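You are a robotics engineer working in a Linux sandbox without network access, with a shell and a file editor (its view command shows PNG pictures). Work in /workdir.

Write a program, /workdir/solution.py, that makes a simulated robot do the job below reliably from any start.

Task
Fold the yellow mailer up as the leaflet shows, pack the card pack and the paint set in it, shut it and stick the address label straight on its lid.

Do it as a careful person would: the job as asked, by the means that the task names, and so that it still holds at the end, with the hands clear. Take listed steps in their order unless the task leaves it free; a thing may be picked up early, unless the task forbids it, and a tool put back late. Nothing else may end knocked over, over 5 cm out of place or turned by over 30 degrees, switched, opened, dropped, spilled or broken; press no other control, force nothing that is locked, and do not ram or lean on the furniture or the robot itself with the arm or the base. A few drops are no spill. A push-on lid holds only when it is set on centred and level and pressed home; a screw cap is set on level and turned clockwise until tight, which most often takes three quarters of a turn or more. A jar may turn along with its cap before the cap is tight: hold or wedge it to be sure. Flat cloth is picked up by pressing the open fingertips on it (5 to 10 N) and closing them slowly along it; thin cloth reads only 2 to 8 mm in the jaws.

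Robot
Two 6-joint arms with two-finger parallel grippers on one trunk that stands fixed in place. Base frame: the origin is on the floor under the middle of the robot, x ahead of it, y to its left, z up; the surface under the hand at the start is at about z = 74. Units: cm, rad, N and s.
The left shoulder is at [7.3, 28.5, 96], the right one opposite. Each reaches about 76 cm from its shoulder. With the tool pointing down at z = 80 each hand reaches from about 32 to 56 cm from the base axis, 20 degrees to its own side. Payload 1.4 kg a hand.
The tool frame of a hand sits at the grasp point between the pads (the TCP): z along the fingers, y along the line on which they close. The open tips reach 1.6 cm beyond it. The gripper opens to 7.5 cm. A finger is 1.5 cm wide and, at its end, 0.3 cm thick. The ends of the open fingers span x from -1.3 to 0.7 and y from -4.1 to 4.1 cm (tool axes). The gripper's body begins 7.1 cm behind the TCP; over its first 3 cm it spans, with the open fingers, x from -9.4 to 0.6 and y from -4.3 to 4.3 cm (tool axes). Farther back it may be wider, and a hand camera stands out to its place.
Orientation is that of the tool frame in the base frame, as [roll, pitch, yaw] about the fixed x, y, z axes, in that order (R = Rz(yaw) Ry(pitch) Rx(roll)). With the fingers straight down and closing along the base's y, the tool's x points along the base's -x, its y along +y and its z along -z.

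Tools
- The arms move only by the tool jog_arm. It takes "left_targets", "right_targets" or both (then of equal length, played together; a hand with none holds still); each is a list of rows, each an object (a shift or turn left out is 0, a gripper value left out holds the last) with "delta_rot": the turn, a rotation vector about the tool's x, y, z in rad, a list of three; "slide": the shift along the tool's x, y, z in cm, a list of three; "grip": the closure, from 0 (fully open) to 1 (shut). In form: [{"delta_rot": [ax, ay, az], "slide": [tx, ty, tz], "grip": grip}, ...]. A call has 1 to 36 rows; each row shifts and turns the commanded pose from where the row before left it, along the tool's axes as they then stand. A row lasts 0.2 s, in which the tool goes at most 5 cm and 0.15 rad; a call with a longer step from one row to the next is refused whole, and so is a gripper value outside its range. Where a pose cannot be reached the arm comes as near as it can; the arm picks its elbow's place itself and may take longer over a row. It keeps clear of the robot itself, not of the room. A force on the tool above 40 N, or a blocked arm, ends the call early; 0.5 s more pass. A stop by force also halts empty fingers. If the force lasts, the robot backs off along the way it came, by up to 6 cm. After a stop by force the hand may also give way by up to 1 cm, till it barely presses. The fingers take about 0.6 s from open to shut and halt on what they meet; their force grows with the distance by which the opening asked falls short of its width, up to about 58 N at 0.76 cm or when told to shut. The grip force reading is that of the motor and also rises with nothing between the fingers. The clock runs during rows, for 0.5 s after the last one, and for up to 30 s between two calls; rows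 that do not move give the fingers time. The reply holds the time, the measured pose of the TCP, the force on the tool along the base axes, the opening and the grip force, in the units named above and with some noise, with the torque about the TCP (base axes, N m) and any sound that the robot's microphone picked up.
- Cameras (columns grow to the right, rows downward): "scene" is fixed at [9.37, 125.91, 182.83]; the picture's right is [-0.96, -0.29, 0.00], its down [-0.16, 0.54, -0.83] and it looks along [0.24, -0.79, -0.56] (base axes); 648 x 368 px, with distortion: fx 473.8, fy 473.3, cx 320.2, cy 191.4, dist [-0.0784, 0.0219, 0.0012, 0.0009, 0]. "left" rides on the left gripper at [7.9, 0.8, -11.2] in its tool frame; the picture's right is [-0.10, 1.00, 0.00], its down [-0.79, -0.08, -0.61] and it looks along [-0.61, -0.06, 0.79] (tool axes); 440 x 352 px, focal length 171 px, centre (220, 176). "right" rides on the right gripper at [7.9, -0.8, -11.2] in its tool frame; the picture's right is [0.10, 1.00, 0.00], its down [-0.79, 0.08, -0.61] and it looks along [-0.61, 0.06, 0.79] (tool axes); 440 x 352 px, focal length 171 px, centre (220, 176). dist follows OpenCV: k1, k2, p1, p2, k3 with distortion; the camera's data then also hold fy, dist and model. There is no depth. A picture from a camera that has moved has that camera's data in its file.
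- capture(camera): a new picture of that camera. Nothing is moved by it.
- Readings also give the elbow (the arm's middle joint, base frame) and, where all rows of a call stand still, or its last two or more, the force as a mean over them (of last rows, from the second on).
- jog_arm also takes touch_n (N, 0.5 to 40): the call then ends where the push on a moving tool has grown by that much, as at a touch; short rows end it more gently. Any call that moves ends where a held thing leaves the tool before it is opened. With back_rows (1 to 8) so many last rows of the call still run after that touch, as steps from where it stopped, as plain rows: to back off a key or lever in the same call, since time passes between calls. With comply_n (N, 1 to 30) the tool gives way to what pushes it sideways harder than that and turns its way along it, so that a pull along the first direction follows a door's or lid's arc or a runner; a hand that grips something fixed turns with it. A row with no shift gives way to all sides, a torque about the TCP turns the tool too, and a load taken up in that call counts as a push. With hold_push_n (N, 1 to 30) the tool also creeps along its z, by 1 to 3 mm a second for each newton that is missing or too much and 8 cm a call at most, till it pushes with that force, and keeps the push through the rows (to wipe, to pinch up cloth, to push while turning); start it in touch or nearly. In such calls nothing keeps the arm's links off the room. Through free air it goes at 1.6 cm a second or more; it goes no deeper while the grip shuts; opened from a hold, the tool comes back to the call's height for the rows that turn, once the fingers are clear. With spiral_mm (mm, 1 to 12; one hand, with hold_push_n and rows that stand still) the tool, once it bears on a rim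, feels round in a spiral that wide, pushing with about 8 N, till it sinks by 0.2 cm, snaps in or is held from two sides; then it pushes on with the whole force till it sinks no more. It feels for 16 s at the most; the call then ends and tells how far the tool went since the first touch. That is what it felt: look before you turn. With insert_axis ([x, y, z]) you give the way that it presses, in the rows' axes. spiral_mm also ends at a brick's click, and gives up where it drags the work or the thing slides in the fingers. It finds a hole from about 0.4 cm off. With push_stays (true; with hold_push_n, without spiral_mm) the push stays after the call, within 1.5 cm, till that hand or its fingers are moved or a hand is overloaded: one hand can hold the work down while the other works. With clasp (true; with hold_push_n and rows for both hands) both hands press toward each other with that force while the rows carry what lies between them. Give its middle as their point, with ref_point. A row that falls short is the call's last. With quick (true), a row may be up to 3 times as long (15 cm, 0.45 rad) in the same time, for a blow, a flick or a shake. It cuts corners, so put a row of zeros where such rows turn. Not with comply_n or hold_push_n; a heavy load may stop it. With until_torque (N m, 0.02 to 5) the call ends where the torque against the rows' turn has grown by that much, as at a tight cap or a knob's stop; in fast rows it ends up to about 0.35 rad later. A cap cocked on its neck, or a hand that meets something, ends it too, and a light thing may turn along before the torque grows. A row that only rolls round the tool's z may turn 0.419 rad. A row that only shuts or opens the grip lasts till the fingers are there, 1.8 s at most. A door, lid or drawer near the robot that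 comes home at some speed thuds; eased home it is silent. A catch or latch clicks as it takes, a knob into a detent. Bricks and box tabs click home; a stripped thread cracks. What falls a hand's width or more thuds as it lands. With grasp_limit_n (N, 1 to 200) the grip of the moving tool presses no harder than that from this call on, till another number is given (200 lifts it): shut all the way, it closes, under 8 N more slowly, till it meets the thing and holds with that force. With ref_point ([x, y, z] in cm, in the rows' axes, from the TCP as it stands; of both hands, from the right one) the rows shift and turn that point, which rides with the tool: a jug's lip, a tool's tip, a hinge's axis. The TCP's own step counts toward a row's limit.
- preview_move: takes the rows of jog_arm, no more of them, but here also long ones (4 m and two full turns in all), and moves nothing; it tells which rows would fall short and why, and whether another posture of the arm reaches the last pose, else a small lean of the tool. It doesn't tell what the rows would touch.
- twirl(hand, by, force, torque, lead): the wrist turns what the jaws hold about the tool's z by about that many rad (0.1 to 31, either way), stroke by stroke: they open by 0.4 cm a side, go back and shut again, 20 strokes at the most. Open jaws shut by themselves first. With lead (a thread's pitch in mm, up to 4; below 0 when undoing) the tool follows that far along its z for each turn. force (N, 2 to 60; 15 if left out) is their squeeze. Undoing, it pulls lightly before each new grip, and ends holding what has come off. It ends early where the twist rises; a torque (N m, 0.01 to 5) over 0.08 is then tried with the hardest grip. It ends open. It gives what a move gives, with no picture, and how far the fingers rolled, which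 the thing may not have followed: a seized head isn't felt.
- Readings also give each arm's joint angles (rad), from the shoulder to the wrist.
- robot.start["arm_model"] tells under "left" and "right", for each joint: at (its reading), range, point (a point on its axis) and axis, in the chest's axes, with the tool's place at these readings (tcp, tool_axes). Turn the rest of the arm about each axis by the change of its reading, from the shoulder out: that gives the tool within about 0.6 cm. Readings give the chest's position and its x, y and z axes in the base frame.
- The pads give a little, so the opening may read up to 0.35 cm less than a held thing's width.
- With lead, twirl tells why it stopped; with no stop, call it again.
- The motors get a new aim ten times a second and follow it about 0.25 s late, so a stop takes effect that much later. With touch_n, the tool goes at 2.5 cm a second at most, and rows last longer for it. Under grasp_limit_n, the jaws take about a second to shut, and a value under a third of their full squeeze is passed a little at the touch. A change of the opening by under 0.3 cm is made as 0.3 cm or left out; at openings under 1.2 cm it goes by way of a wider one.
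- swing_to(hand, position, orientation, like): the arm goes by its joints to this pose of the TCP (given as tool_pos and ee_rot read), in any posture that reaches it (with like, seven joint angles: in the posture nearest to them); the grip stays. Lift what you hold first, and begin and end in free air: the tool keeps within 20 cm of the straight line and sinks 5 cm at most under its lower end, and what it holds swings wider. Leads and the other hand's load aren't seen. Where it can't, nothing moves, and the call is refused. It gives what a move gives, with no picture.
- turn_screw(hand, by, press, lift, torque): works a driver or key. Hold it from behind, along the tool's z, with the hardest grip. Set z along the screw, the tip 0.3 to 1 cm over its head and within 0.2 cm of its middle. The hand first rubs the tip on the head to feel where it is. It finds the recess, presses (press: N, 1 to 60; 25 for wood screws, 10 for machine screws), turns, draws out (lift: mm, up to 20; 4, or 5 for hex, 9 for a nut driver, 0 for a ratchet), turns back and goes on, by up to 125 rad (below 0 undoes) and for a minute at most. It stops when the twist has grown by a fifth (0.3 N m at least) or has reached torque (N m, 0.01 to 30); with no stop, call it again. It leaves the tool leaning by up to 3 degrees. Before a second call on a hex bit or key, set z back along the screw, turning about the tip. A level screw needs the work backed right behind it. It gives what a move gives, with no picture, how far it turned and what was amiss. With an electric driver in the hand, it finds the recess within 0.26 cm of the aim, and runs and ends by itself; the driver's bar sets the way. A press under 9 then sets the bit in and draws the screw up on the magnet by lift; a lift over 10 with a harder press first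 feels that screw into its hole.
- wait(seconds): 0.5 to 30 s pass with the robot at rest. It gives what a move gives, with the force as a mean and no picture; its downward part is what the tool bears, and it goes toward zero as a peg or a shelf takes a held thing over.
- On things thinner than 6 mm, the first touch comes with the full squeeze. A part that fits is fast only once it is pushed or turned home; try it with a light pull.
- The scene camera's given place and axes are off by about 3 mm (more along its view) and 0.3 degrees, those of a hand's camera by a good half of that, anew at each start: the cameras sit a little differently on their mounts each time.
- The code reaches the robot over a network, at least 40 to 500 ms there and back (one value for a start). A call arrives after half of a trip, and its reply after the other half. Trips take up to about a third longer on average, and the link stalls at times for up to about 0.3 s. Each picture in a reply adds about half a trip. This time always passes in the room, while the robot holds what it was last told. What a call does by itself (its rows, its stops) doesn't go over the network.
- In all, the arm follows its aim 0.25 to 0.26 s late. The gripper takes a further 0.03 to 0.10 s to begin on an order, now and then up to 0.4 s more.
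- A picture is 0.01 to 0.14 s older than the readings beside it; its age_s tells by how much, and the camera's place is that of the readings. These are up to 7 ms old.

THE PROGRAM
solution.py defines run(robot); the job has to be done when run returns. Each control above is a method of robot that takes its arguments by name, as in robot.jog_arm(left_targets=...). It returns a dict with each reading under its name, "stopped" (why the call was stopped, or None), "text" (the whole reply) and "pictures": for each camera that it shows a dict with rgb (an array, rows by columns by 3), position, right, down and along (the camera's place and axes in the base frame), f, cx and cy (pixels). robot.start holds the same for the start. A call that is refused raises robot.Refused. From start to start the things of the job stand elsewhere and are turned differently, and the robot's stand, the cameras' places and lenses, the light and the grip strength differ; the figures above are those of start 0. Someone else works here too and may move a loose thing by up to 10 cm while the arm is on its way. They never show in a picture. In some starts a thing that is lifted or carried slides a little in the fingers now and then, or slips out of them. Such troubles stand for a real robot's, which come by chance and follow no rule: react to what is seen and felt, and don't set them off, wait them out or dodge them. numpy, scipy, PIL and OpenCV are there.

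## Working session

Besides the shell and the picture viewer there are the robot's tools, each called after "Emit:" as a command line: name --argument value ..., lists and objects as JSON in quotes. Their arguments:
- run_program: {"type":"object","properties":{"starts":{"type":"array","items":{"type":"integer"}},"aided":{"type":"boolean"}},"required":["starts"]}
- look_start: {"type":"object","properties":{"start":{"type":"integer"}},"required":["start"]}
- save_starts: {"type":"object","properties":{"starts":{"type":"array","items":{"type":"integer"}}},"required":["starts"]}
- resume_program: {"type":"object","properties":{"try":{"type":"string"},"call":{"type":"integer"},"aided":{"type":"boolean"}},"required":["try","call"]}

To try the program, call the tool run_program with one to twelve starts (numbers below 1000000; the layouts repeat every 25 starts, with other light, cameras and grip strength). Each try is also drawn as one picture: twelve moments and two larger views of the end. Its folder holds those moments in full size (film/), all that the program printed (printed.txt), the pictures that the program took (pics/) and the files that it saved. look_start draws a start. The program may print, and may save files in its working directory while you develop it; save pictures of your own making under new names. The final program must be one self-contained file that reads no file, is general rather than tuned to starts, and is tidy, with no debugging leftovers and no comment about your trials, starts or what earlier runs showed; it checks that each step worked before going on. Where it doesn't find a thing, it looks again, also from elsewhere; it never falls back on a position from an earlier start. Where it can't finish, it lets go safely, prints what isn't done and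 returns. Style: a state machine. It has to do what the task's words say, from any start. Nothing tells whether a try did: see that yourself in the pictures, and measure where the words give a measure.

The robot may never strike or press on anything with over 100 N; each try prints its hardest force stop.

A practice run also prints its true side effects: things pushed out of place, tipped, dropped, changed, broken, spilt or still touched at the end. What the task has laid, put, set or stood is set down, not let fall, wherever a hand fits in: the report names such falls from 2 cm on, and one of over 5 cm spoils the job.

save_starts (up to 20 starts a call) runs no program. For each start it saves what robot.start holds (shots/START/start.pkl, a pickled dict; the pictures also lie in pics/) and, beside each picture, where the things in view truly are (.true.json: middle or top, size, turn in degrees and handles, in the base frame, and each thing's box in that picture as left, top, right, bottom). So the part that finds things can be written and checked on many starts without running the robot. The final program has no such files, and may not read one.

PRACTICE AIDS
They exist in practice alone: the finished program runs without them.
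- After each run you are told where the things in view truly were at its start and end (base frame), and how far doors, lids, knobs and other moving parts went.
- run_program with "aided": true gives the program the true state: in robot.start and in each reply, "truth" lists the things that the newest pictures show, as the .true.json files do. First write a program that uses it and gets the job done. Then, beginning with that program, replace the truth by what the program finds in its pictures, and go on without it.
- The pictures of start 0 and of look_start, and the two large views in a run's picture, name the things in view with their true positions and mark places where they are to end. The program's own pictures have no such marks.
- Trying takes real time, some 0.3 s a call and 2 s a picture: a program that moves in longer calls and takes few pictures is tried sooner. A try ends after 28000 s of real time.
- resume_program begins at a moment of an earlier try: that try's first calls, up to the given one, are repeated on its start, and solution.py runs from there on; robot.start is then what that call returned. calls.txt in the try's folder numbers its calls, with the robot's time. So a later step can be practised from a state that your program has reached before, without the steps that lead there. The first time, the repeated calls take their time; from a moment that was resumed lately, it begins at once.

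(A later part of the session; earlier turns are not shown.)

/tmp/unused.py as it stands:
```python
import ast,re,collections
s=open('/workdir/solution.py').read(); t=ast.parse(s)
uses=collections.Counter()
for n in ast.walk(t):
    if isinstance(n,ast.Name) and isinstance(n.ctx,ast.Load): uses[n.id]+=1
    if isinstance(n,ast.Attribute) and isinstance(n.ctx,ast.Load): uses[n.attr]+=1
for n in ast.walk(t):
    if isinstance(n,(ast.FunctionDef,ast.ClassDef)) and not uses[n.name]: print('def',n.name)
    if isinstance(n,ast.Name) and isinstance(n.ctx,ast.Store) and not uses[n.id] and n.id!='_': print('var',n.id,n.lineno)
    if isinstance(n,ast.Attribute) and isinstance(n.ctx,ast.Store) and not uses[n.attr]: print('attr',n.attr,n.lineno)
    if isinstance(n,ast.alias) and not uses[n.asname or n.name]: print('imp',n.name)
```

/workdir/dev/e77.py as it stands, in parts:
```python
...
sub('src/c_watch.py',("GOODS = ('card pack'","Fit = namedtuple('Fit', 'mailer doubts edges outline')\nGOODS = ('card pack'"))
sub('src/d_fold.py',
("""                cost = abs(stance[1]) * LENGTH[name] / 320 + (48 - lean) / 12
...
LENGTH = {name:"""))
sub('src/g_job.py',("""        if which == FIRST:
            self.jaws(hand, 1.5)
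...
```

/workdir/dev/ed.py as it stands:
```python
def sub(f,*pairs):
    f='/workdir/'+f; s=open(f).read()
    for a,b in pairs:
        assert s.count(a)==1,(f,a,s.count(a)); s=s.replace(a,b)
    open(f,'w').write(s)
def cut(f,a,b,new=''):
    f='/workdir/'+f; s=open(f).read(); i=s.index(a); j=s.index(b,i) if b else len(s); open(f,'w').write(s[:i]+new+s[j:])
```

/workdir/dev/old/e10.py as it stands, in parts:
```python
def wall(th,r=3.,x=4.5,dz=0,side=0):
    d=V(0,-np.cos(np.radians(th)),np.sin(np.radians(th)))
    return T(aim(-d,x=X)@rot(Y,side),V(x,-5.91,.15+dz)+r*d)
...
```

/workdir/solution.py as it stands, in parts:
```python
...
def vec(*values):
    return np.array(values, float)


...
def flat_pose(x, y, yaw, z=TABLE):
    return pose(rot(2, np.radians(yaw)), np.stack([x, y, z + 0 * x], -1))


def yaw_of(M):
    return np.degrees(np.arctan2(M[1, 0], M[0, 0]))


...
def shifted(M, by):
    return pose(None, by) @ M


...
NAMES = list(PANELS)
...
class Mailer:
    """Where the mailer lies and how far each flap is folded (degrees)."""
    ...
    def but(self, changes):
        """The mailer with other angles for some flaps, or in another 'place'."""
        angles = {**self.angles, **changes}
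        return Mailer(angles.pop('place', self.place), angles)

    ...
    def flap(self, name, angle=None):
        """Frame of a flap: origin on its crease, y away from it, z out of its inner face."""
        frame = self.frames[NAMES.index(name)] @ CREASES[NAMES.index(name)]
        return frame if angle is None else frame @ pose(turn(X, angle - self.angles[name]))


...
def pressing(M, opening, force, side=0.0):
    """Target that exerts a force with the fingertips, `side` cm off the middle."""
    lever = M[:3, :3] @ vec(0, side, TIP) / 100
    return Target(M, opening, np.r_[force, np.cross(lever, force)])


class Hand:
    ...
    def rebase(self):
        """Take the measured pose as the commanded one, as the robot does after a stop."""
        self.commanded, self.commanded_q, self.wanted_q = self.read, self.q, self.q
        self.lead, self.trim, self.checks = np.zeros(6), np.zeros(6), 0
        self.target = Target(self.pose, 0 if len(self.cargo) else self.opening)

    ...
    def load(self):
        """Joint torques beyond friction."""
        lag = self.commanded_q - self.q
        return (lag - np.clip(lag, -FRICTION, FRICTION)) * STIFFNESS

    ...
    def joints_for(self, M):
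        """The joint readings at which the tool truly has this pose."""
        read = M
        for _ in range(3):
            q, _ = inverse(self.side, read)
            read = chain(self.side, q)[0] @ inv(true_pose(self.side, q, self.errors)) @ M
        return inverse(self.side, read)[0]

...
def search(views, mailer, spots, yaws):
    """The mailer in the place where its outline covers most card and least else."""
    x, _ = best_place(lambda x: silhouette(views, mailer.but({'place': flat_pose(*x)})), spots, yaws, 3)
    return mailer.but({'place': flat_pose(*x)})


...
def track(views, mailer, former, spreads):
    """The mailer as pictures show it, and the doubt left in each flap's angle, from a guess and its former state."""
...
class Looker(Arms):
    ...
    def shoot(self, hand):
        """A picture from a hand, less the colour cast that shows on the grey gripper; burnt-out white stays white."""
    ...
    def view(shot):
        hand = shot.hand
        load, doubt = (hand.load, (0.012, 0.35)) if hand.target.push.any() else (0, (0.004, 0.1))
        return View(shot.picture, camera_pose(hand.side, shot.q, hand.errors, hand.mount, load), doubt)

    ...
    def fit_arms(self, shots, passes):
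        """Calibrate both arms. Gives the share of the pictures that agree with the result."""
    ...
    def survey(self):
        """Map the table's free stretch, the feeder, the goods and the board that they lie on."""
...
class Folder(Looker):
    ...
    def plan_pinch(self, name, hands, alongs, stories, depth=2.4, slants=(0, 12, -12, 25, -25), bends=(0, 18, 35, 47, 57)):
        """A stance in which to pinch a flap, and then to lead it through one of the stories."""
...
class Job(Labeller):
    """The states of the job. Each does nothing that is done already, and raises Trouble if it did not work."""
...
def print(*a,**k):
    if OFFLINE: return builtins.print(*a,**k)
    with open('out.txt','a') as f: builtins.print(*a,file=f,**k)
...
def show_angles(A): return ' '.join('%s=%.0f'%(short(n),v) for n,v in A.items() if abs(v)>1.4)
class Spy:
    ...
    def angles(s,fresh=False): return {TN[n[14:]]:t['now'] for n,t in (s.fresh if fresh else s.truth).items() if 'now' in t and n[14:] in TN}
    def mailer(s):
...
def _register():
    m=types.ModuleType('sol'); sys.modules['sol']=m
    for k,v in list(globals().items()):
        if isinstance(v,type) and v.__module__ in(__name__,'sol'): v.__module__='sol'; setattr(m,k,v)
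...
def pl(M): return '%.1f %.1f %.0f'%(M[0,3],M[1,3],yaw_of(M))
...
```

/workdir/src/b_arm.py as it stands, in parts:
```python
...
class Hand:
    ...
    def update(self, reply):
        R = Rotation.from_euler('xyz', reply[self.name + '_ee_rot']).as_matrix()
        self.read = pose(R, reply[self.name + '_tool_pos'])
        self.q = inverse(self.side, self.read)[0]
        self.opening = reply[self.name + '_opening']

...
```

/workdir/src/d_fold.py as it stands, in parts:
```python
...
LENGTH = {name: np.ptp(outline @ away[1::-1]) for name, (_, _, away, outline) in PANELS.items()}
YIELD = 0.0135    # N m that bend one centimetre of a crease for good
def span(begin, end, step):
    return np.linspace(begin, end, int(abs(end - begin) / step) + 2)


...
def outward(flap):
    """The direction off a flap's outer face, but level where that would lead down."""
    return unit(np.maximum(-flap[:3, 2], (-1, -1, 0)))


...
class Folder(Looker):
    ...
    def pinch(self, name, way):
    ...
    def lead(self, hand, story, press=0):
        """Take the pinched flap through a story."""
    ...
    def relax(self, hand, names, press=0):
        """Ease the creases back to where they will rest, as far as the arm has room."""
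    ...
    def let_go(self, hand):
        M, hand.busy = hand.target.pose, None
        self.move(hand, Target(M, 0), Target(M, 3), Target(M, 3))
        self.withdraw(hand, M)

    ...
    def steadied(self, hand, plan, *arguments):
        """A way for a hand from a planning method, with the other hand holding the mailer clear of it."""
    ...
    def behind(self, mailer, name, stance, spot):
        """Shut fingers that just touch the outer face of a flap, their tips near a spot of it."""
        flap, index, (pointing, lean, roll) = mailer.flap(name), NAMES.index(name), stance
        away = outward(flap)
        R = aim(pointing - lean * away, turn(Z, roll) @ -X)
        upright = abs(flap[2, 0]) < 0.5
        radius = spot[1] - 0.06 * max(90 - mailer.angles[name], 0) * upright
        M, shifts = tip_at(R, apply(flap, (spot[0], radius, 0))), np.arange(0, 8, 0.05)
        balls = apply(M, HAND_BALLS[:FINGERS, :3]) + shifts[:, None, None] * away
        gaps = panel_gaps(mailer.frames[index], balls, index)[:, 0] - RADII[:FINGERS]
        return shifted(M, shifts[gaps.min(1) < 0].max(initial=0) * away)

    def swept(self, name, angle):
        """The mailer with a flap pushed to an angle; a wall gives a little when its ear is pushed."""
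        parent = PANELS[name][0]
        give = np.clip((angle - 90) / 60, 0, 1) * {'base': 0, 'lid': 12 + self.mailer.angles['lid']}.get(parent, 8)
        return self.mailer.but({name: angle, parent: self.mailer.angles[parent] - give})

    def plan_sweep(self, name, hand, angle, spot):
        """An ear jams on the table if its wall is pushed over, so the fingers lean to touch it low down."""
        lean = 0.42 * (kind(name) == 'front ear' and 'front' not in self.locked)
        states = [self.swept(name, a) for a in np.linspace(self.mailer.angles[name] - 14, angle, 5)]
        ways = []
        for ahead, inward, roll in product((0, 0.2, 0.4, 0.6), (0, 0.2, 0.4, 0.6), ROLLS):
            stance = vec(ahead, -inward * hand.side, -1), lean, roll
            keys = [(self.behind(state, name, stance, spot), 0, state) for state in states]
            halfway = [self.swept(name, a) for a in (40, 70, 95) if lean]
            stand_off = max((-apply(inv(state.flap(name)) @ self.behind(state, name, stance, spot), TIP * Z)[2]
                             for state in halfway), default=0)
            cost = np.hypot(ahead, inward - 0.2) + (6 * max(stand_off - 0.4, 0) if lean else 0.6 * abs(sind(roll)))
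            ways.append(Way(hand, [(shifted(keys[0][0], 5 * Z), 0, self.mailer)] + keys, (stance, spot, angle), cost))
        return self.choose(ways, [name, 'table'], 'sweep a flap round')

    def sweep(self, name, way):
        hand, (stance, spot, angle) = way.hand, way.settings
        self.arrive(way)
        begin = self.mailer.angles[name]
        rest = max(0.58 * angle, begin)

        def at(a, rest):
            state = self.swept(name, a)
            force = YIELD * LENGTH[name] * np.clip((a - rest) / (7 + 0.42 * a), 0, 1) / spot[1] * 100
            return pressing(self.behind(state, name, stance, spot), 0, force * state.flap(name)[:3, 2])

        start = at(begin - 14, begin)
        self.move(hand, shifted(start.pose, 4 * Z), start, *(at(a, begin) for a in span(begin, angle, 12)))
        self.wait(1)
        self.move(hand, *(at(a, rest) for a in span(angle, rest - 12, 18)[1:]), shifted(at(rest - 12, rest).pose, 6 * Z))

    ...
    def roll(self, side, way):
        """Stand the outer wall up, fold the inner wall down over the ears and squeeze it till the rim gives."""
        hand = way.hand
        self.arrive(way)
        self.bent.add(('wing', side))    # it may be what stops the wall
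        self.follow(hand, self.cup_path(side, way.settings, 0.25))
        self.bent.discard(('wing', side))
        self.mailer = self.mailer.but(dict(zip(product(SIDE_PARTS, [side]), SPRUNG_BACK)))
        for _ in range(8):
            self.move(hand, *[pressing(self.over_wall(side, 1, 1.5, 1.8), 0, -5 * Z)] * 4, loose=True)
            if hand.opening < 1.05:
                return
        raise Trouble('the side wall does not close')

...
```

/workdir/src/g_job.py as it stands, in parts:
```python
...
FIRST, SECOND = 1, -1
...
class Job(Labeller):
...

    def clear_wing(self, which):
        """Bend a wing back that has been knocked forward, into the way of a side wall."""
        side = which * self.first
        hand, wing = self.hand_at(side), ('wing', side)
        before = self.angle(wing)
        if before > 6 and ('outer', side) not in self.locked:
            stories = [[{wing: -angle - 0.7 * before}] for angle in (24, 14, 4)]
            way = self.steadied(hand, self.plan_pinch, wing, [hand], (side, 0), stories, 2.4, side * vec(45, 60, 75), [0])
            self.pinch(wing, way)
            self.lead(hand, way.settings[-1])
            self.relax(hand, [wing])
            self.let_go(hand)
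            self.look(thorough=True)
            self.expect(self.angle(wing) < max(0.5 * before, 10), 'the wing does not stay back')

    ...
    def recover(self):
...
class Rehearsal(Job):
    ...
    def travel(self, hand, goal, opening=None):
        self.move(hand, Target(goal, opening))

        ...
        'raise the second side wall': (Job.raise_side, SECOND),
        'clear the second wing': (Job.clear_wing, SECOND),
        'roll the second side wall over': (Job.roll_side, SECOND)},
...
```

```bash
cd /workdir/dev && cat > ck164.py <<'EOF'
import sys,glob,json,pickle,numpy as np,cv2
sys.path.insert(0,'/workdir')
import solution
from solution import *
RUN='/workdir/runs/082_start164/pics/'
def pic(n):
    f=glob.glob(RUN+'%03d_*.png'%n)[0]; d=json.load(open(f[:-3]+'json')); d['rgb']=cv2.imread(f)[...,::-1].copy(); return f.split('_')[-1][:-4],d
class R:
    start=pickle.load(open('/workdir/shots/164/start.pkl','rb'))
    def capture(self,camera): return {'pictures':{camera:self.next}}
r=R(); job=Job(r); H={'left':job.hands[1],'right':job.hands[-1]}
def shot(n):
    s,d=pic(n); r.next=d; return job.shoot(H[s])
ns=[int(f.split('/')[-1][:3]) for f in sorted(glob.glob(RUN+'0[0-7]*_[lr]*.png'))]
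ns=[n for n in ns if 2<n<80]
job.mailer=Mailer(flat_pose(48.9,-10.4,-113))
shots=[shot(n) for n in ns]
v=[job.view(s) for s in shots[:2]]; job.mailer=search(v,job.mailer,[(48.9,-10.4)],[-113])
print(len(shots),job.fit_arms(shots,(True,False,False)),job.mailer.place[:2,3],yaw_of(job.mailer.place))
job.survey(); print(job.table_edge,{n:pl(M) for n,M in job.things.items()},list(job.obstacles))
base={'front':90,'back':90,('outer',-1):90,('rim',-1):90,('inner',-1):90,('front ear',-1):90,('back ear',-1):90}
W=('wing',1); O=('outer',1); I=('inner',1); F=('front ear',1); B=('back ear',1)
ang={O:52,I:35,F:87,B:87}
views=[job.view(shot(n)) for n in (582,585)]
m=search(views,Mailer(np.eye(4),{**base,**ang}),[(44.4,-10)],[-92]); sp=np.array([10 if n in ang else 1 for n in NAMES],float)
m,d=track(views,m,m,sp); print(pl(m.place),show_angles(m.angles))
job.mailer=job.seen=m; job.first=-1; job.locked=set(base); job.bent=set(base)|set(ang)|{W}; job.bent.discard(('rim',-1)); job.G=np.eye(4)
job.passed=set(); job.robot=None; job.views=[]
solution._register(); pickle.dump((job,{},'make room to fold the second side'),open('/workdir/runs/082_start164/ck_550.pkl','wb'))
EOF
python3 ck164.py 2>&1 | tail -8
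cat > wingplan.py <<'EOF'
import sys,pickle,numpy as np
sys.path.insert(0,'/workdir')
import solution
from solution import *
solution._register()
job,_,_=pickle.load(open('/workdir/runs/082_start164/ck_550.pkl','rb'))
for h in job.hands.values():
    h.q=h.commanded_q=h.joints_for(h.parking); h.rebase(); h.opening=0
m0=job.mailer
for P in [m0.place,flat_pose(39.5,0,-90),flat_pose(41,6,-80),flat_pose(38,-5,-100)]:
  for a in (12,30,55):
    job.mailer=m0.but({'place':P,('wing',1):a})
    for sl in (vec(30,45,60,75),-vec(30,45,60,75)):
        print(pl(P),a,sl[0],end=' ')
        try: job.plan_pinch(('wing',1),[job.hands[-1]],(1,0,-1),[[{('wing',1):-g-.7*a}] for g in (24,14,4)],2.4,sl,[0])
        except Trouble as e: pass
EOF
python3 wingplan.py 2>&1 | cut -c1-170 | head -40
```

```text
30 1.0 [ 47.32 -11.39] -114.70137611737354
27.0 {'label': '49.9 18.2 -72', 'paint set': '50.2 -45.8 -84', 'card pack': '39.4 -47.1 -78'} ['table', 'trunk', 'leaflet', 'feeder', 'paint set', 'card pack', 'board']
43.4 -9.4 -90 fr=90 ba=90 Rfe=84 Rbe=91 Ro=40 Ri=28 Lfe=90 Lbe=90 Lo=90 Lr=90 Li=90
43.4 -9.4 -90 12 30.0   best [-21.4 -19.6 -19.6 -21.3 -20.5] right ((-1, 75, -1), 2.4, 12, (Rw=-12)) j4:-21.4 reach:-11.5
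43.4 -9.4 -90 12 -30.0  > pinch a flap right ((1, -45, 1), 2.4, 12, (Rw=-12)) cost 2.3 k3 j4:2.2 li/finger1:3.1
43.4 -9.4 -90 30 30.0   best [-20.4 -18.5 -18.6 -22.2 -20.3] right ((-1, 75, -1), 2.4, 30, (Rw=-25)) j4:-22.2 reach:-10.1
43.4 -9.4 -90 30 -30.0  > pinch a flap right ((1, -60, 1), 2.4, 30, (Rw=-25)) cost 4.1 k3 j4:0.5 tu/finger12:0.6
43.4 -9.4 -90 55 30.0   best [-19.5 -21.1 -21.2 -23.3 -20. ] right ((-1, 75, -1), 2.4, 55, (Rw=-42)) j4:-23.3 reach:-12.6
43.4 -9.4 -90 55 -30.0   best [ 2.6 -1.3 -1.2 -2.2 -1. ] right ((1, -75, 1), 2.4, 55, (Rw=-42)) j6:-2.2 tu/body:-0.8
39.5 0.0 -90 12 30.0   best [-20.7 -18.8 -18.8 -20.4 -19.6] right ((-1, 75, -1), 2.4, 12, (Rw=-12)) j4:-20.7 reach:-9.3
39.5 0.0 -90 12 -30.0  > pinch a flap right ((1, -45, 1), 2.4, 12, (Rw=-22)) cost 1.7 k4 li/finger1:3.1 trunk/link8:6.5
39.5 0.0 -90 30 30.0   best [-19.9 -20.2 -20.4 -21.3 -19.4] right ((-1, 75, -1), 2.4, 30, (Rw=-25)) j4:-21.3 table/link0:-8.5
39.5 0.0 -90 30 -30.0  > pinch a flap right ((1, -45, 1), 2.4, 30, (Rw=-25)) cost 2.3 k3 j4:2.5 li/finger1:3.1
39.5 0.0 -90 55 30.0   best [-20.1 -21.5 -21.5 -22.5 -19.2] right ((-1, 75, -1), 2.4, 55, (Rw=-42)) j4:-22.5 reach:-10.8
39.5 0.0 -90 55 -30.0   best [ 4.  -0.2 -0.7 -0.5 -0.1] right ((-1, -75, 1), 2.4, 55, (Rw=-42)) tu/finger9:-0.7 trunk/link8:6.5
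41.0 6.0 -80 12 30.0   best [-19.4 -17.6 -17.7 -19.4 -18.5] right ((-1, 75, -1), 2.4, 12, (Rw=-12)) j4:-19.4 reach:-18.9
41.0 6.0 -80 12 -30.0  > pinch a flap right ((1, -45, 1), 2.4, 12, (Rw=-12)) cost 2.8 k3 reach:1.6 j4:2.4
41.0 6.0 -80 30 30.0   best [-18.5 -16.7 -16.7 -20.3 -18.3] right ((-1, 75, -1), 2.4, 30, (Rw=-25)) j4:-20.3 reach:-18.6
41.0 6.0 -80 30 -30.0   best [ 3.2 -0.7 -1.1 -2.7 -1. ] right ((1, -75, 1), 2.4, 30, (Rw=-25)) j4:-2.7 reach:-2.0
41.0 6.0 -80 55 30.0   best [-18.4 -18.6 -18.6 -21.5 -18. ] right ((-1, 75, -1), 2.4, 55, (Rw=-42)) j4:-21.5 reach:-21.4
41.0 6.0 -80 55 -30.0   best [ 2.6 -1.3 -1.2 -5.3 -1. ] right ((1, -75, 1), 2.4, 55, (Rw=-42)) reach:-5.3 j4:-4.1
38.0 -5.0 -100 12 30.0   best [-22.5 -26.3 -26.4 -23.4 -25.2] right ((1, 75, -1), 2.4, 12, (Rw=-32)) j4:-26.4 table/link0:-9.1
38.0 -5.0 -100 12 -30.0  > pinch a flap right ((1, -45, 1), 2.4, 12, (Rw=-22)) cost 1.7 k4 li/finger1:3.1 trunk/link8:6.5
38.0 -5.0 -100 30 30.0   best [-21.7 -26.7 -26.8 -24.2 -25.4] right ((1, 75, -1), 2.4, 30, (Rw=-45)) j4:-26.8 table/link0:-9.3
38.0 -5.0 -100 30 -30.0  > pinch a flap right ((1, -45, 1), 2.4, 30, (Rw=-25)) cost 2.1 k4 li/finger1:3.1 trunk/link8:6.5
38.0 -5.0 -100 55 30.0   best [-21.8 -26.9 -26.9 -25.2 -25.7] right ((1, 75, -1), 2.4, 55, (Rw=-62)) j4:-26.9 table/link0:-9.4
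38.0 -5.0 -100 55 -30.0  > pinch a flap right ((-1, -60, 1), 2.4, 55, (Rw=-42)) cost 3.9 k3 j6:0.7 tu/finger9:1.4
```

```bash
cd /workdir && cat > /tmp/e2.py <<'EOF'
import sys; sys.path.insert(0,'/workdir/dev')
from ed import sub
sub('src/d_fold.py',
('''"""Shut fingers that just touch the outer face of a flap, their tips near a spot of it."""
        flap, index, (pointing, lean, roll) = mailer.flap(name), NAMES.index(name), stance
        away = outward(flap)
''','''"""Shut fingers that just touch the outer face of a flap (with sense -1, the inner), their tips near a spot of it."""
        flap, index, (pointing, lean, roll, sense) = mailer.flap(name), NAMES.index(name), stance
        away = sense * outward(flap)
'''),
("""        states = [self.swept(name, a) for a in np.linspace(self.mailer.angles[name] - 14, angle, 5)]
""","""        sense = np.sign(angle - self.mailer.angles[name])
        states = [self.swept(name, a) for a in np.linspace(self.mailer.angles[name] - 14 * sense, angle, 5)]
"""),
("-1), lean, roll\n","-1), lean, roll, sense\n"),
("""        begin = self.mailer.angles[name]
        rest = max(0.58 * angle, begin)
""","""        begin, sense = self.mailer.angles[name], stance[-1]
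        rest = max(0.58 * angle, begin) if sense > 0 else 0
"""),
("""            force = YIELD * LENGTH[name] * np.clip((a - rest) / (7 + 0.42 * a), 0, 1) / spot[1] * 100
            return pressing(self.behind(state, name, stance, spot), 0, force * state.flap(name)[:3, 2])

        start = at(begin - 14, begin)
""","""            force = YIELD * LENGTH[name] * np.clip(sense * (a - rest) / (7 + 0.42 * abs(a)), 0, 1) / spot[1] * 100
            return pressing(self.behind(state, name, stance, spot), 0, sense * force * state.flap(name)[:3, 2])

        start, end = at(begin - 14 * sense, begin), rest - 12 * sense
"""),
("span(angle, rest - 12, 18)[1:]), shifted(at(rest - 12, rest).pose, 6 * Z))","span(angle, end, 18)[1:]), shifted(at(end, rest).pose, 6 * Z))"))
sub('src/g_job.py',("""            stories = [[{wing: -angle - 0.7 * before}] for angle in (24, 14, 4)]
            way = self.steadied(hand, self.plan_pinch, wing, [hand], (side, 0), stories, 2.4, side * vec(45, 60, 75), [0])
            self.pinch(wing, way)
            self.lead(hand, way.settings[-1])
            self.relax(hand, [wing])
            self.let_go(hand)
""","""            self.sweep(wing, self.steadied(hand, self.plan_sweep, wing, hand, -30 - 0.6 * before, (0, 4.2)))
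            self.mailer = self.mailer.but({wing: -5})
"""))
EOF
python3 /tmp/e2.py && dev/mk && cd dev && cat > wingplan.py <<'EOF'
import sys,pickle,numpy as np
sys.path.insert(0,'/workdir')
import solution
from solution import *
solution._register()
job,_,_=pickle.load(open('/workdir/runs/082_start164/ck_550.pkl','rb'))
for h in job.hands.values():
    h.q=h.commanded_q=h.joints_for(h.parking); h.rebase(); h.opening=0
m0=job.mailer
for P in [m0.place,flat_pose(39.5,0,-90),flat_pose(41,6,-80),flat_pose(38,-5,-100)]:
  for a in (12,30,55):
    job.mailer=m0.but({'place':P,('wing',1):a})
    for spot in ((0,4.2),(1,4)):
        print(pl(P),a,spot,end=' ')
        try: job.plan_sweep(('wing',1),job.hands[-1],-30-.6*a,spot)
        except Trouble as e: pass
EOF
python3 wingplan.py 2>&1 | cut -c1-170 | head -40
```

```text
43.4 -9.4 -90 12 (0, 4.2)  > sweep a flap round right ((0.2/0.4, 0, 0, -1), (0, 4.2), -37.2) cost 0.8 k1 li/finger9:3.6 trunk/link8:6.5
43.4 -9.4 -90 12 (1, 4)  > sweep a flap round right ((0.2/0.4, 0, 0, -1), (1, 4), -37.2) cost 0.8 k1 tu/body:3.2 trunk/link8:6.5
43.4 -9.4 -90 30 (0, 4.2)  > sweep a flap round right ((0.4/0.6, 0, 0, -1), (0, 4.2), -48) cost 1.0 k5 li/finger0:3.7 trunk/link8:6.5
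43.4 -9.4 -90 30 (1, 4)  > sweep a flap round right ((0.4/0.6, 0, 0, -1), (1, 4), -48) cost 1.1 k5 li/finger0:3.5 trunk/link8:6.5
43.4 -9.4 -90 55 (0, 4.2)  > sweep a flap round right ((0.4/0.6, 0, 0, -1), (0, 4.2), -63) cost 1.3 k1 li/finger9:2.1 trunk/link8:6.5
43.4 -9.4 -90 55 (1, 4)  > sweep a flap round right ((0.6/0.6, 0, 0, -1), (1, 4), -63) cost 1.4 k1 tu/body:2.6 trunk/link8:6.5
39.5 0.0 -90 12 (0, 4.2)  > sweep a flap round right ((0.2/0.4, 0, 0, -1), (0, 4.2), -37.2) cost 0.8 k1 li/finger9:3.6 trunk/link8:6.5
39.5 0.0 -90 12 (1, 4)  > sweep a flap round right ((0.2/0.4, 0, 0, -1), (1, 4), -37.2) cost 0.8 k1 tu/body:3.2 trunk/link8:6.5
39.5 0.0 -90 30 (0, 4.2)  > sweep a flap round right ((0.4/0.6, 0, 0, -1), (0, 4.2), -48) cost 1.0 k5 li/finger0:3.7 trunk/link8:6.5
39.5 0.0 -90 30 (1, 4)  > sweep a flap round right ((0.4/0.6, 0, 0, -1), (1, 4), -48) cost 1.1 k5 li/finger0:3.5 trunk/link8:6.5
39.5 0.0 -90 55 (0, 4.2)  > sweep a flap round right ((0.4/0.6, 0, 0, -1), (0, 4.2), -63) cost 1.3 k1 li/finger9:2.1 trunk/link8:6.5
39.5 0.0 -90 55 (1, 4)  > sweep a flap round right ((0.6/0.6, 0, 0, -1), (1, 4), -63) cost 1.4 k1 tu/body:2.6 trunk/link8:6.5
41.0 6.0 -80 12 (0, 4.2)  > sweep a flap round right ((0.2/0.4, 0, 0, -1), (0, 4.2), -37.2) cost 0.7 k5 li/finger0:3.7 trunk/link8:6.5
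41.0 6.0 -80 12 (1, 4)  > sweep a flap round right ((0.2/0.4, 0, 0, -1), (1, 4), -37.2) cost 0.9 k5 li/body:3.0 trunk/link8:6.5
41.0 6.0 -80 30 (0, 4.2)  > sweep a flap round right ((0.2/0.4, 0, 0, -1), (0, 4.2), -48) cost 0.9 k1 li/finger9:3.0 trunk/link8:6.5
41.0 6.0 -80 30 (1, 4)  > sweep a flap round right ((0.2/0.4, 0, 0, -1), (1, 4), -48) cost 0.9 k1 li/finger9:2.7 trunk/link8:6.5
41.0 6.0 -80 55 (0, 4.2)  > sweep a flap round right ((0.4/0.6, 0, 0, -1), (0, 4.2), -63) cost 1.2 k1 li/finger9:2.6 trunk/link8:6.5
41.0 6.0 -80 55 (1, 4)  > sweep a flap round right ((0.4/0.6, 0, 0, -1), (1, 4), -63) cost 1.4 k1 tu/body:2.0 trunk/link8:6.5
38.0 -5.0 -100 12 (0, 4.2)  > sweep a flap round right ((0.2/0.6, 0, 0, -1), (0, 4.2), -37.2) cost 0.9 k1 li/finger9:3.7 trunk/link8:6.5
38.0 -5.0 -100 12 (1, 4)  > sweep a flap round right ((0.2/0.4, 0, 0, -1), (1, 4), -37.2) cost 1.0 k1 li/finger9:2.5 trunk/link8:6.5
38.0 -5.0 -100 30 (0, 4.2)  > sweep a flap round right ((0.2/0.4, 0, -30, -1), (0, 4.2), -48) cost 1.1 k1 tu/body:3.2 trunk/link8:6.5
38.0 -5.0 -100 30 (1, 4)  > sweep a flap round right ((0.6/0.6, 0, 0, -1), (1, 4), -48) cost 1.2 k5 li/finger0:3.5 trunk/link8:6.5
38.0 -5.0 -100 55 (0, 4.2)  > sweep a flap round right ((0.6/0.4, 0, 0, -1), (0, 4.2), -63) cost 1.4 k1 tu/finger12:2.2 trunk/link8:6.5
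38.0 -5.0 -100 55 (1, 4)  > sweep a flap round right ((0.4/0.2, 0, -60, -1), (1, 4), -63) cost 1.6 k5 li/finger7:2.8 trunk/link8:6.5
```

```bash
cd /workdir && cat > dev/x164.py <<'EOF'

RESUME={164:('082_start164',550)}; STOP_AT='make room to pack'
def prepare(job):
    for h in job.hands.values():
        h.update(job.robot.start); h.rebase(); h.busy=None
    job.random=np.random.default_rng(1)
    for _ in range(2):
        for h in job.hands.values(): job.travel(h,shifted(h.parking,2*Z),0); job.travel(h,h.parking,0)
    job.recover()
    print('after recover',show_angles(job.mailer.angles))
EOF
dev/mk dev/x164.py
```

```text
(no output)
```

Emit:
resume_program --try "082_start164" --call 550 --aided true

```text
start 164: the program ran to its end; ended at 905 s after 60 calls; force stops 0; side effects: none; picture: runs/084_start164/film.png
truly, at the start (base frame, cm): yellow mailer middle [48.9, -10.4, 74.1], turned -113.0 degrees; card pack middle [41.9, -46.3, 76.0], turned -76.0 degrees; yellow mailer inside top [49.2, -10.5, 74.3], turned -113.0 degrees; paint set middle [51.8, -44.4, 76.0], turned -83.0 degrees; address label middle [50.5, 19.4, 81.5], turned -70.0 degrees; yellow mailer front wall middle [40.6, -6.9, 74.1], turned to 0.0 degrees (shut 90.0, open 0.0); yellow mailer left front ear middle [45.3, 3.8, 74.1], turned to -0.0 degrees (shut 90.0, open 0.0); yellow mailer right front ear middle [36.2, -17.6, 74.1], turned to -0.0 degrees (shut 90.0, open 0.0); yellow mailer right inner wall middle [41.4, -27.9, 74.1], turned to 0.0 degrees (shut 90.0, open 0.0); yellow mailer right wall top middle [42.7, -24.9, 74.1], turned to 0.0 degrees (shut 90.0, open 0.0); yellow mailer right outer wall middle [44.0, -21.8, 74.1], turned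 to -0.0 degrees (shut 90.0, open 0.0); yellow mailer left outer wall middle [53.7, 1.1, 74.1], turned to -0.0 degrees (shut 90.0, open 0.0); yellow mailer left wall top middle [55.0, 4.2, 74.1], turned to 0.0 degrees (shut 90.0, open 0.0); yellow mailer right back ear middle [52.4, -24.5, 74.1], turned to 0.0 degrees (shut 90.0, open 0.0); yellow mailer left inner wall middle [56.3, 7.2, 74.1], turned to 0.0 degrees (shut 90.0, open 0.0); small goods board middle [46.9, -45.3, 74.5], turned -80.0 degrees
truly, at the end (base frame, cm): yellow mailer middle [43.6, -4.9, 74.1], turned -96.0 degrees; card pack middle [41.9, -46.3, 76.0], turned -76.0 degrees; yellow mailer inside top [44.0, -5.0, 74.3], turned -96.0 degrees; paint set middle [51.8, -44.4, 76.0], turned -83.0 degrees; address label middle [50.5, 19.4, 81.5], turned -70.0 degrees; yellow mailer left wall top middle [44.5, 4.1, 80.2], turned to 91.1 degrees (shut 90.0, open 0.0); yellow mailer right wall top middle [42.7, -13.9, 80.3], turned to 80.7 degrees (shut 90.0, open 0.0); yellow mailer left inner wall middle [44.4, 3.7, 77.2], turned to 88.2 degrees (shut 90.0, open 0.0); yellow mailer left outer wall middle [44.5, 4.4, 77.2], turned to 89.5 degrees (shut 90.0, open 0.0); yellow mailer right inner wall middle [42.7, -13.5, 77.4], turned to 98.6 degrees (shut 90.0, open 0.0); yellow mailer right outer wall middle [42.7, -14.2, 77.2], turned to 89.6 degrees (shut 90.0, open 0.0); yellow mailer left lid wing middle [50.7, 4.9, 86.1], turned to 0.2 degrees (shut 90.0, open 0.0); yellow mailer left front ear middle [41.2, 4.4, 77.1], turned to 89.5 degrees (shut 90.0, open 0.0); yellow mailer right front ear middle [39.4, -13.6, 77.1], turned to 89.5 degrees (shut 90.0, open 0.0); yellow mailer right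 lid wing middle [48.9, -15.9, 86.1], turned to -5.5 degrees (shut 90.0, open 0.0); yellow mailer lid middle [49.7, -5.5, 86.0], turned to -1.0 degrees (shut 90.0, open 0.0)
truly, parts that move: yellow mailer front wall turns from 90 (shut) to 0 (open) degrees: 0 at the start, 0 to 143.5 on the way, 89.1 at the end; yellow mailer left front ear turns from 90 (shut) to 0 (open) degrees: -0 at the start, -19.1 to 158.9 on the way, 89.5 at the end; yellow mailer right front ear turns from 90 (shut) to 0 (open) degrees: -0 at the start, -19.1 to 170.7 on the way, 89.5 at the end; yellow mailer right inner wall turns from 90 (shut) to 0 (open) degrees: 0 at the start, -14.9 to 139.6 on the way, 98.6 at the end; yellow mailer right wall top turns from 90 (shut) to 0 (open) degrees: 0 at the start, -2.3 to 88.7 on the way, 80.7 at the end; yellow mailer right outer wall turns from 90 (shut) to 0 (open) degrees: -0 at the start, -0.2 to 91 on the way, 89.6 at the end; yellow mailer left outer wall turns from 90 (shut) to 0 (open) degrees: -0 at the start, -0.2 to 102.9 on the way, 89.5 at the end; yellow mailer left wall top turns from 90 (shut) to 0 (open) degrees: 0 at the start, -2.4 to 94.2 on the way, 91.1 at the end
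END stopped
```

```bash
cd /workdir; cut -c1-200 runs/084_start164/out.txt | head -70
```

```text
#551 832s l [-39 -12.6 21.5] m[0.04 -0.48 0.03] 0.2° F [0 -0 -1] o0.00 Ri=23 Rw=49 Ro=51 Rfe=93 Rbe=92 |box -4.3 -0.6 -0.1 -9° t0 
#552 833s l [-39 -12 19.6] m[0.05 0.16 0.09] 0.3° F [0 0 2] o0.00 |box -4.3 -0.6 -0.1 -9° t0 
#553 833s r [20.2 -12 21.5] m[0.01 0.17 0.05] 0.1° F [-1 -1 -1] o0.00 |box -4.3 -0.6 -0.1 -9° t0 
#554 834s r [20.2 -12.2 19.4] m[0 0.02 -0.07] 0.2° F [-1 1 0] o0.00 |box -4.3 -0.6 -0.1 -9° t0 
#555 835s l [-39 -12.2 21.4] m[0.02 -0.07 -0.07] 0.5° F [0 0 -1] o0.00 |box -4.3 -0.6 -0.1 -9° t0 
#556 836s l [-39 -12.1 19.4] m[0.04 0.05 -0.04] 0.2° F [1 -1 -0] o0.00 |box -4.3 -0.6 -0.1 -9° t0 
#557 836s r [20.1 -12.3 21.4] m[-0.04 -0.06 -0.06] 0.3° F [0 2 0] o0.00 |box -4.3 -0.6 -0.1 -9° t0 
#558 837s r [20.2 -12 19.5] m[0.01 0.15 0.02] 0.3° F [-0 0 2] o0.00 |box -4.3 -0.6 -0.1 -9° t0 
 LOOK #560 837s cpu0.9 fit 0.47 off 0.95 -1.18 -1.9° | Rfe=93 Rbe=92 Rw=49 Ro=51 Ri=23 | ERR Rw 0>17(49) ?Rfe11 ?Rbe9 
#561 841s r [9.9 -1.9 11.5] m[0.02 -0.15 0 ] 0.3° F [1 0 1] o0.00 fr=89 ba=87 Lr=91 |box -1.0 1.2 -0.1 1° t0 
 LOOK #562 841s cpu1.2 fit 0.26 off 0.96 -1.15 -2.4° | Rfe=93 Rbe=92 Rw=49 Ro=51 Ri=23 | ERR Rw 0>36(49) 
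after recover fr=90 ba=90 Rfe=87 Rbe=91 Rw=36 Ro=48 Ri=28 Lfe=90 Lbe=90 Lo=90 Lr=90 Li=90
== CK 562 make room to fold the second side t=841 Ri=23 Rw=49 Ro=51 Rfe=93 Rbe=92 fr=89 ba=87 Lr=91
 EFFORTS 42 -6 -101: 0.0
== CK 562 fold the second ears in t=841 Ri=23 Rw=49 Ro=51 Rfe=93 Rbe=92 fr=89 ba=87 Lr=91
== CK 562 raise the second side wall t=841 Ri=23 Rw=49 Ro=51 Rfe=93 Rbe=92 fr=89 ba=87 Lr=91
== CK 562 clear the second wing t=841 Ri=23 Rw=49 Ro=51 Rfe=93 Rbe=92 fr=89 ba=87 Lr=91
 > sweep a flap round right ((0.4/0.4, 0, 0, -1), (0, 4.2), -51.7) cost 1.2 k1 tu/finger9:2.3 trunk/link8:6.5
 > hold the mailer down left xy -8.8 2.2 yaw -90 tilt 48 cost 0.8 k1 Lw/finger12:2.1 table/cam:3.7
#563 846s r [25.3 -5.8 19.2] m[0.05 -0.13 -0.22] 0.6° F [-1 -1 -2] o0.00 |box -1.0 1.1 -0.1 2° t0 
#564 848s l [-9 1.1 9.5] m[-0.19 -0.04 0.23] 0.2° F [-1 1 1] o2.99 Lo=90 Li=88 Lbe=90 Lfe=90 |box -1.0 1.1 -0.1 2° t0 
 LOOK #566 848s cpu0.8 fit 0.22 off 0.95 -0.96 -2.6° | Ri=23 | ERR  ?Rfe10 
#567 851s l [-8.8 3.4 2.7] m[-0.04 0.02 0.25] 0.2° F [-1 -2 1] o2.99 |box -1.0 0.9 -0.1 3° t0 
#568 853s l [-8.8 3.5 1.9] m[-0.03 0.1 0.15] 1.0° F [1 -0 13] o1.28 lag8.2/0.23 |box -0.9 0.8 0.0 3° t0 
 > sweep a flap round right ((0.4/0.4, 0, 0, -1), (0, 4.2), -51.7) cost 1.1 k1 li/finger9:2.7 trunk/link8:6.5
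#569 856s r [10.4 1.6 17.6] m[0.08 -0.05 -0.12] 0.3° F [1 -1 -1] o0.00 |box -0.9 0.8 0.0 3° t0 
 LOOK #571 856s cpu0.5 fit -0.05 off 0.57 -0.92 -2.1° | Rw=49 Ri=23 | ERR Rw 22>38(49) 
#572 860s r [10.5 9.9 13.5] m[-0.7 1 0.78] 3.1° F [2 -7 0] o0.00 Rw=-42 ba=85 li=-7 |box -0.8 1.3 0.1 4° t1 
#574 863s r [12.2 3.9 18.5] m[0.17 0.03 -0.23] 0.5° F [-0 2 1] o0.00 Rw=-6 li=-2 |box -0.8 1.3 0.1 4° t1 
 LOOK #576 863s cpu0.6 fit -0.02 off 0.62 -0.99 -1.5° | li=-2 Rw=-6 Ri=23 | ERR Ri 29>32(23) Rw -5>-18(-6) 
== CK 576 roll the second side wall over t=863 Ri=23 Rw=-6 Ro=51 Rfe=93 Rbe=92 li=-2 fr=89 ba=86 Lr=91 Lo=90 Li=88 Lbe=90 Lfe=90
 > roll a side wall right (35, 50) cost 0.8 k7 li/finger12:2.1 table/cam:4.4
 > roll a side wall right (35, 50) cost 0.8 k7 li/finger12:2.1 other:2.3
#577 866s r [19.8 -2.4 9.6] m[-0.06 -0.03 -0.12] 0.3° F [-1 2 -1] o2.64 ba=86 |box -0.6 1.0 0.1 1° t1 
 LOOK #579 866s cpu0.3 fit -0.10 off 0.80 -1.27 -0.8° | Ro=50 Ri=23 | ERR Ri 32>34(23) 
#580 868s r [16.7 0.5 7.2] m[0.03 -0.04 0.09] 0.2° F [1 -1 2] o2.93 |box -0.8 1.3 0.0 1° t1 
#581 869s r [14.3 0.4 7.2] m[0.13 -0.1 -0.15] 0.4° F [1 -0 1] o4.44 Ro=65 |box -0.8 1.3 0.0 1° t0 
#582 870s r [11.5 0.7 6.8] m[-0.06 0.25 0.54] 1.2° F [2 -1 3] o4.44 Rr=2 Ri=29 Ro=84 |box -0.8 1.3 0.0 1° t0 
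#583 871s r [10.4 0.6 6.3] m[0.06 0.15 0.2 ] 0.4° F [2 -1 5] o4.44 Rr=4 Ro=90 Ri=39 |box -0.8 1.3 -0.1 1° t0 
#584 872s r [9 0.5 6.2] m[-0.15 0.02 0.39] 1.1° F [1 -1 4] o4.44 Rr=9 Ri=65 |box -0.8 1.3 -0.1 1° t0 
#585 873s r [8.5 0.4 5.4] m[0.1 -0.08 0.02] 0.5° F [2 -0 0] o4.44 Ri=87 |box -0.8 1.3 -0.1 1° t0 
#586 874s r [8 0.4 4.9] m[0.31 -0.09 -0.07] 0.7° F [1 -1 2] o4.76 Rr=10 Ri=95 |box -0.8 1.3 -0.1 1° t0 
#587 875s r [8.1 0.4 4.3] m[0.29 -0.34 -0.29] 1.2° F [2 -1 1] o3.86 Ri=116 |box -0.8 1.3 -0.1 1° t0 
#588 876s r [8.3 0.5 3.9] m[0.26 -0.49 -0.29] 0.8° F [3 -2 -0] o3.02 Ri=131 |box -0.9 1.2 -0.1 1° t0 
#589 877s r [8.5 0.8 3.8] m[0.23 -0.5 -0.27] 1.0° F [3 -2 2] o2.49 Ri=140 |box -0.9 1.3 0.0 1° t0 
#590 878s r [8.3 1.4 4 ] m[-0.07 -0.07 0.15] 0.9° F [4 -4 0] o2.17 Ri=138 Rr=16 Rfe=90 Rbe=90 |box -1.2 1.6 0.1 3° t1 
#591 880s r [8.9 1.3 3.5] m[-0.09 -0.25 -0.09] 0.9° F [1 -1 4] o0.81 Ri=125 Rr=54 |box -1.2 1.5 -0.1 2° t0 
#592 882s r [8.7 1.2 3.5] m[-0.19 -0.07 0.04] 0.4° F [0 1 -1] o1.45 Ri=128 Rr=41 |box -1.2 1.5 0.0 2° t0 
#593 884s r [8.6 3.1 2 ] m[-0.6 -0.26 0.23] 1.5° F [0 -3 6] o3.39 Ri=120 Rr=39 |box -1.2 1.5 -0.1 2° t0 
 tab 6.74 0.97 #594 jaws 3.40>3.39 grip 0 Fz 7  
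#595 886s r [8.5 3.1 2 ] m[-0.78 -0.27 0.2 ] 1.8° F [0 -1 12] o3.36 lag5.2/0.16 Ri=116 Rr=44 |box -1.2 1.5 -0.1 2° t0 
#596 886s r [8.3 3.1 1.8] m[-0.97 -0.28 0.01] 2.4° F [-0 -4 21] o3.36 lag8.6/0.27 Ro=88 Ri=99 Rr=61 |box -1.2 1.5 -0.1 2° t0 
#597 887s r [8.1 2.9 1.3] m[-1.16 -0.54 -0.48] 3.2° F [-0 -2 26] o3.36 lag11.7/0.37 Ri=70 Rr=89 |box -1.2 1.5 -0.1 2° t0 
#599 890s r [8.4 3.2 1.7] m[-0.89 -0.18 -0.05] 2.0° F [-1 -3 3] o3.36 Ri=76 Rr=83 |box -1.2 1.5 -0.1 2° t0 
#601 893s l [-8.9 4.2 2 ] m[-0.46 0.31 0.2 ] 1.8° F [1 4 11] o1.30 lag8.1/0.23 Ri=110 Rr=69 |box -1.3 1.8 0.0 2° t0 
 tab 8.55 0.32 #601 jaws 1.02>1.04 grip 1 Fz 0  
#602 894s r [8.9 3.3 1.7] m[-0.36 -0.06 -0.05] 0.7° F [-1 -0 7] o1.04 lag3.8/0.12 Ri=105 Rr=74 |box -1.3 1.8 -0.1 2° t0 
  SOUND #603 heard: click, click
#603 894s r [8.8 3.3 1.6] m[-0.49 -0.08 -0.17] 1.2° F [0 -0 12] o1.01 lag7.2/0.23 Ri=99 Rr=81 ba=88 |box -1.3 1.8 -0.1 2° t0 
#605 897s r [8.9 3.3 1.7] m[-0.33 -0.05 -0.11] 1.0° F [0 -1 1] o1.59 |box -1.3 1.8 -0.1 2° t0 
#606 900s l [-8.8 1.5 8.6] m[-0.22 -0.25 -0.67] 1.8° F [-0 -1 -1] o3.02 |box -1.3 1.8 -0.1 2° t0 
#607 902s r [8.8 3.3 1.6] m[-0.5 -0.09 -0.15] 1.4° F [-1 -1 12] o1.30 lag6.3/0.19 Ro=90 |box -1.3 1.8 -0.1 2° t0 
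#608 905s r [9.4 1 9 ] m[0.12 -0.13 -0.33] 0.5° F [0 -1 -1] o2.99 |box -1.1 1.7 -0.1 2° t0 
 LOOK #610 905s cpu0.3 fit 0.19 off 1.05 -1.21 -3.0° | Rw=-6 | ERR Rw -21>-21(-6) 
END stopped t=905
```

```bash
cd /workdir && cat > /tmp/e3.py <<'EOF'
import sys; sys.path.insert(0,'/workdir/dev')
from ed import sub
sub('src/g_job.py',('''    def clear_wing(self, which):
        """Bend a wing back that has been knocked forward, into the way of a side wall."""
        side = which * self.first
''','''    def clear_wing(self):
        """Sweep a wing back that has been knocked forward, into the way of the second side wall."""
        side = SECOND * self.first
'''),("(Job.clear_wing, SECOND)","(Job.clear_wing,)"))
sub('src/d_fold.py',("        self.bent.add(('wing', side))    # it may be what stops the wall\n","        self.bent.add(('wing', side))    # if the wall is stopped, the next look checks the wing too\n"),
('''"""Shut fingers that just touch the outer face of a flap (with sense -1, the inner), their tips near a spot of it."""''',
 '''"""Shut fingers that just touch a flap's outer face (with sense -1, its inner), their tips near a spot of it."""'''))
EOF
python3 /tmp/e3.py && diff -r dev/src_bak15 src | grep -v "^diff" | cut -c1-150; dev/mk && cd dev && (timeout 200 python3 dry.py 4 12 2>&1 | tail -6 | cut -c1-200); cd .. && dev/mk final && awk 'length>125' solution.py | wc -l; python3 /tmp/unused.py; python3 -m pyflakes solution.py 2>/dev/null | head; md5sum solution.py
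```

```text
217c217
<     low = max(min(expected, former) - 3.5 * spread, -60 if kind(name) == 'front ear' else -14)
---
>     low = max(min(expected, former) - 3.5 * spread, -60 if kind(name) in ('front ear', 'wing') else -14)
397,399c397,399
<         """Shut fingers that just touch the outer face of a flap, their tips near a spot of it."""
<         flap, index, (pointing, lean, roll) = mailer.flap(name), NAMES.index(name), stance
<         away = outward(flap)
---
>         """Shut fingers that just touch a flap's outer face (with sense -1, its inner), their tips near a spot of it."""
>         flap, index, (pointing, lean, roll, sense) = mailer.flap(name), NAMES.index(name), stance
>         away = sense * outward(flap)
417c417,418
<         states = [self.swept(name, a) for a in np.linspace(self.mailer.angles[name] - 14, angle, 5)]
---
>         sense = np.sign(angle - self.mailer.angles[name])
>         states = [self.swept(name, a) for a in np.linspace(self.mailer.angles[name] - 14 * sense, angle, 5)]
420c421
<             stance = vec(ahead, -inward * hand.side, -1), lean, roll
---
>             stance = vec(ahead, -inward * hand.side, -1), lean, roll, sense
432,433c433,434
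<         begin = self.mailer.angles[name]
<         rest = max(0.58 * angle, begin)
---
>         begin, sense = self.mailer.angles[name], stance[-1]
>         rest = max(0.58 * angle, begin) if sense > 0 else 0
437,438c438,439
<             force = YIELD * LENGTH[name] * np.clip((a - rest) / (7 + 0.42 * a), 0, 1) / spot[1] * 100
<             return pressing(self.behind(state, name, stance, spot), 0, force * state.flap(name)[:3, 2])
---
>             force = YIELD * LENGTH[name] * np.clip(sense * (a - rest) / (7 + 0.42 * abs(a)), 0, 1) / spot[1] * 100
>             return pressing(self.behind(state, name, stance, spot), 0, sense * force * state.flap(name)[:3, 2])
440c441
<         start = at(begin - 14, begin)
---
>         start, end = at(begin - 14 * sense, begin), rest - 12 * sense
443c444
<         self.move(hand, *(at(a, rest) for a in span(angle, rest - 12, 18)[1:]), shifted(at(rest - 12, rest).pose, 6 * Z))
---
>         self.move(hand, *(at(a, rest) for a in span(angle, end, 18)[1:]), shifted(at(end, rest).pose, 6 * Z))
496a498
>         self.bent.add(('wing', side))    # if the wall is stopped, the next look checks the wing too
497a500
>         self.bent.discard(('wing', side))
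202a203,213
>     def clear_wing(self):
>         """Sweep a wing back that has been knocked forward, into the way of the second side wall."""
>         side = SECOND * self.first
>         hand, wing = self.hand_at(side), ('wing', side)
>         before = self.angle(wing)
>         if before > 6 and ('outer', side) not in self.locked:
>             self.sweep(wing, self.steadied(hand, self.plan_sweep, wing, hand, -30 - 0.6 * before, (0, 4.2)))
>             self.mailer = self.mailer.but({wing: -5})
>             self.look(thorough=True)
>             self.expect(self.angle(wing) < max(0.5 * before, 10), 'the wing does not stay back')
> 
394a406
>         'clear the second wing': (Job.clear_wing,),
start 4 36.9 -1.1 -111 [23.0, 70.0]
  drags ['39.0 0.0 -80 fr Ri Li Rbe Lbe', '39.0 3.0 -100 fr Ri Li Rbe Lbe'] | undone None cpu 53 sim 844
start 12 39.2 -0.8 43 [24.0, 72.0]
  drags ['43.0 -1.0 -35 fr', '39.0 3.0 -115 fr', '39.0 5.0 -90 fr Ri Li Rbe Lbe'] | undone None cpu 39 sim 869
0
var row 1231
var row 1233
f628ace7a75c410914c2989389fbc460  solution.py
```

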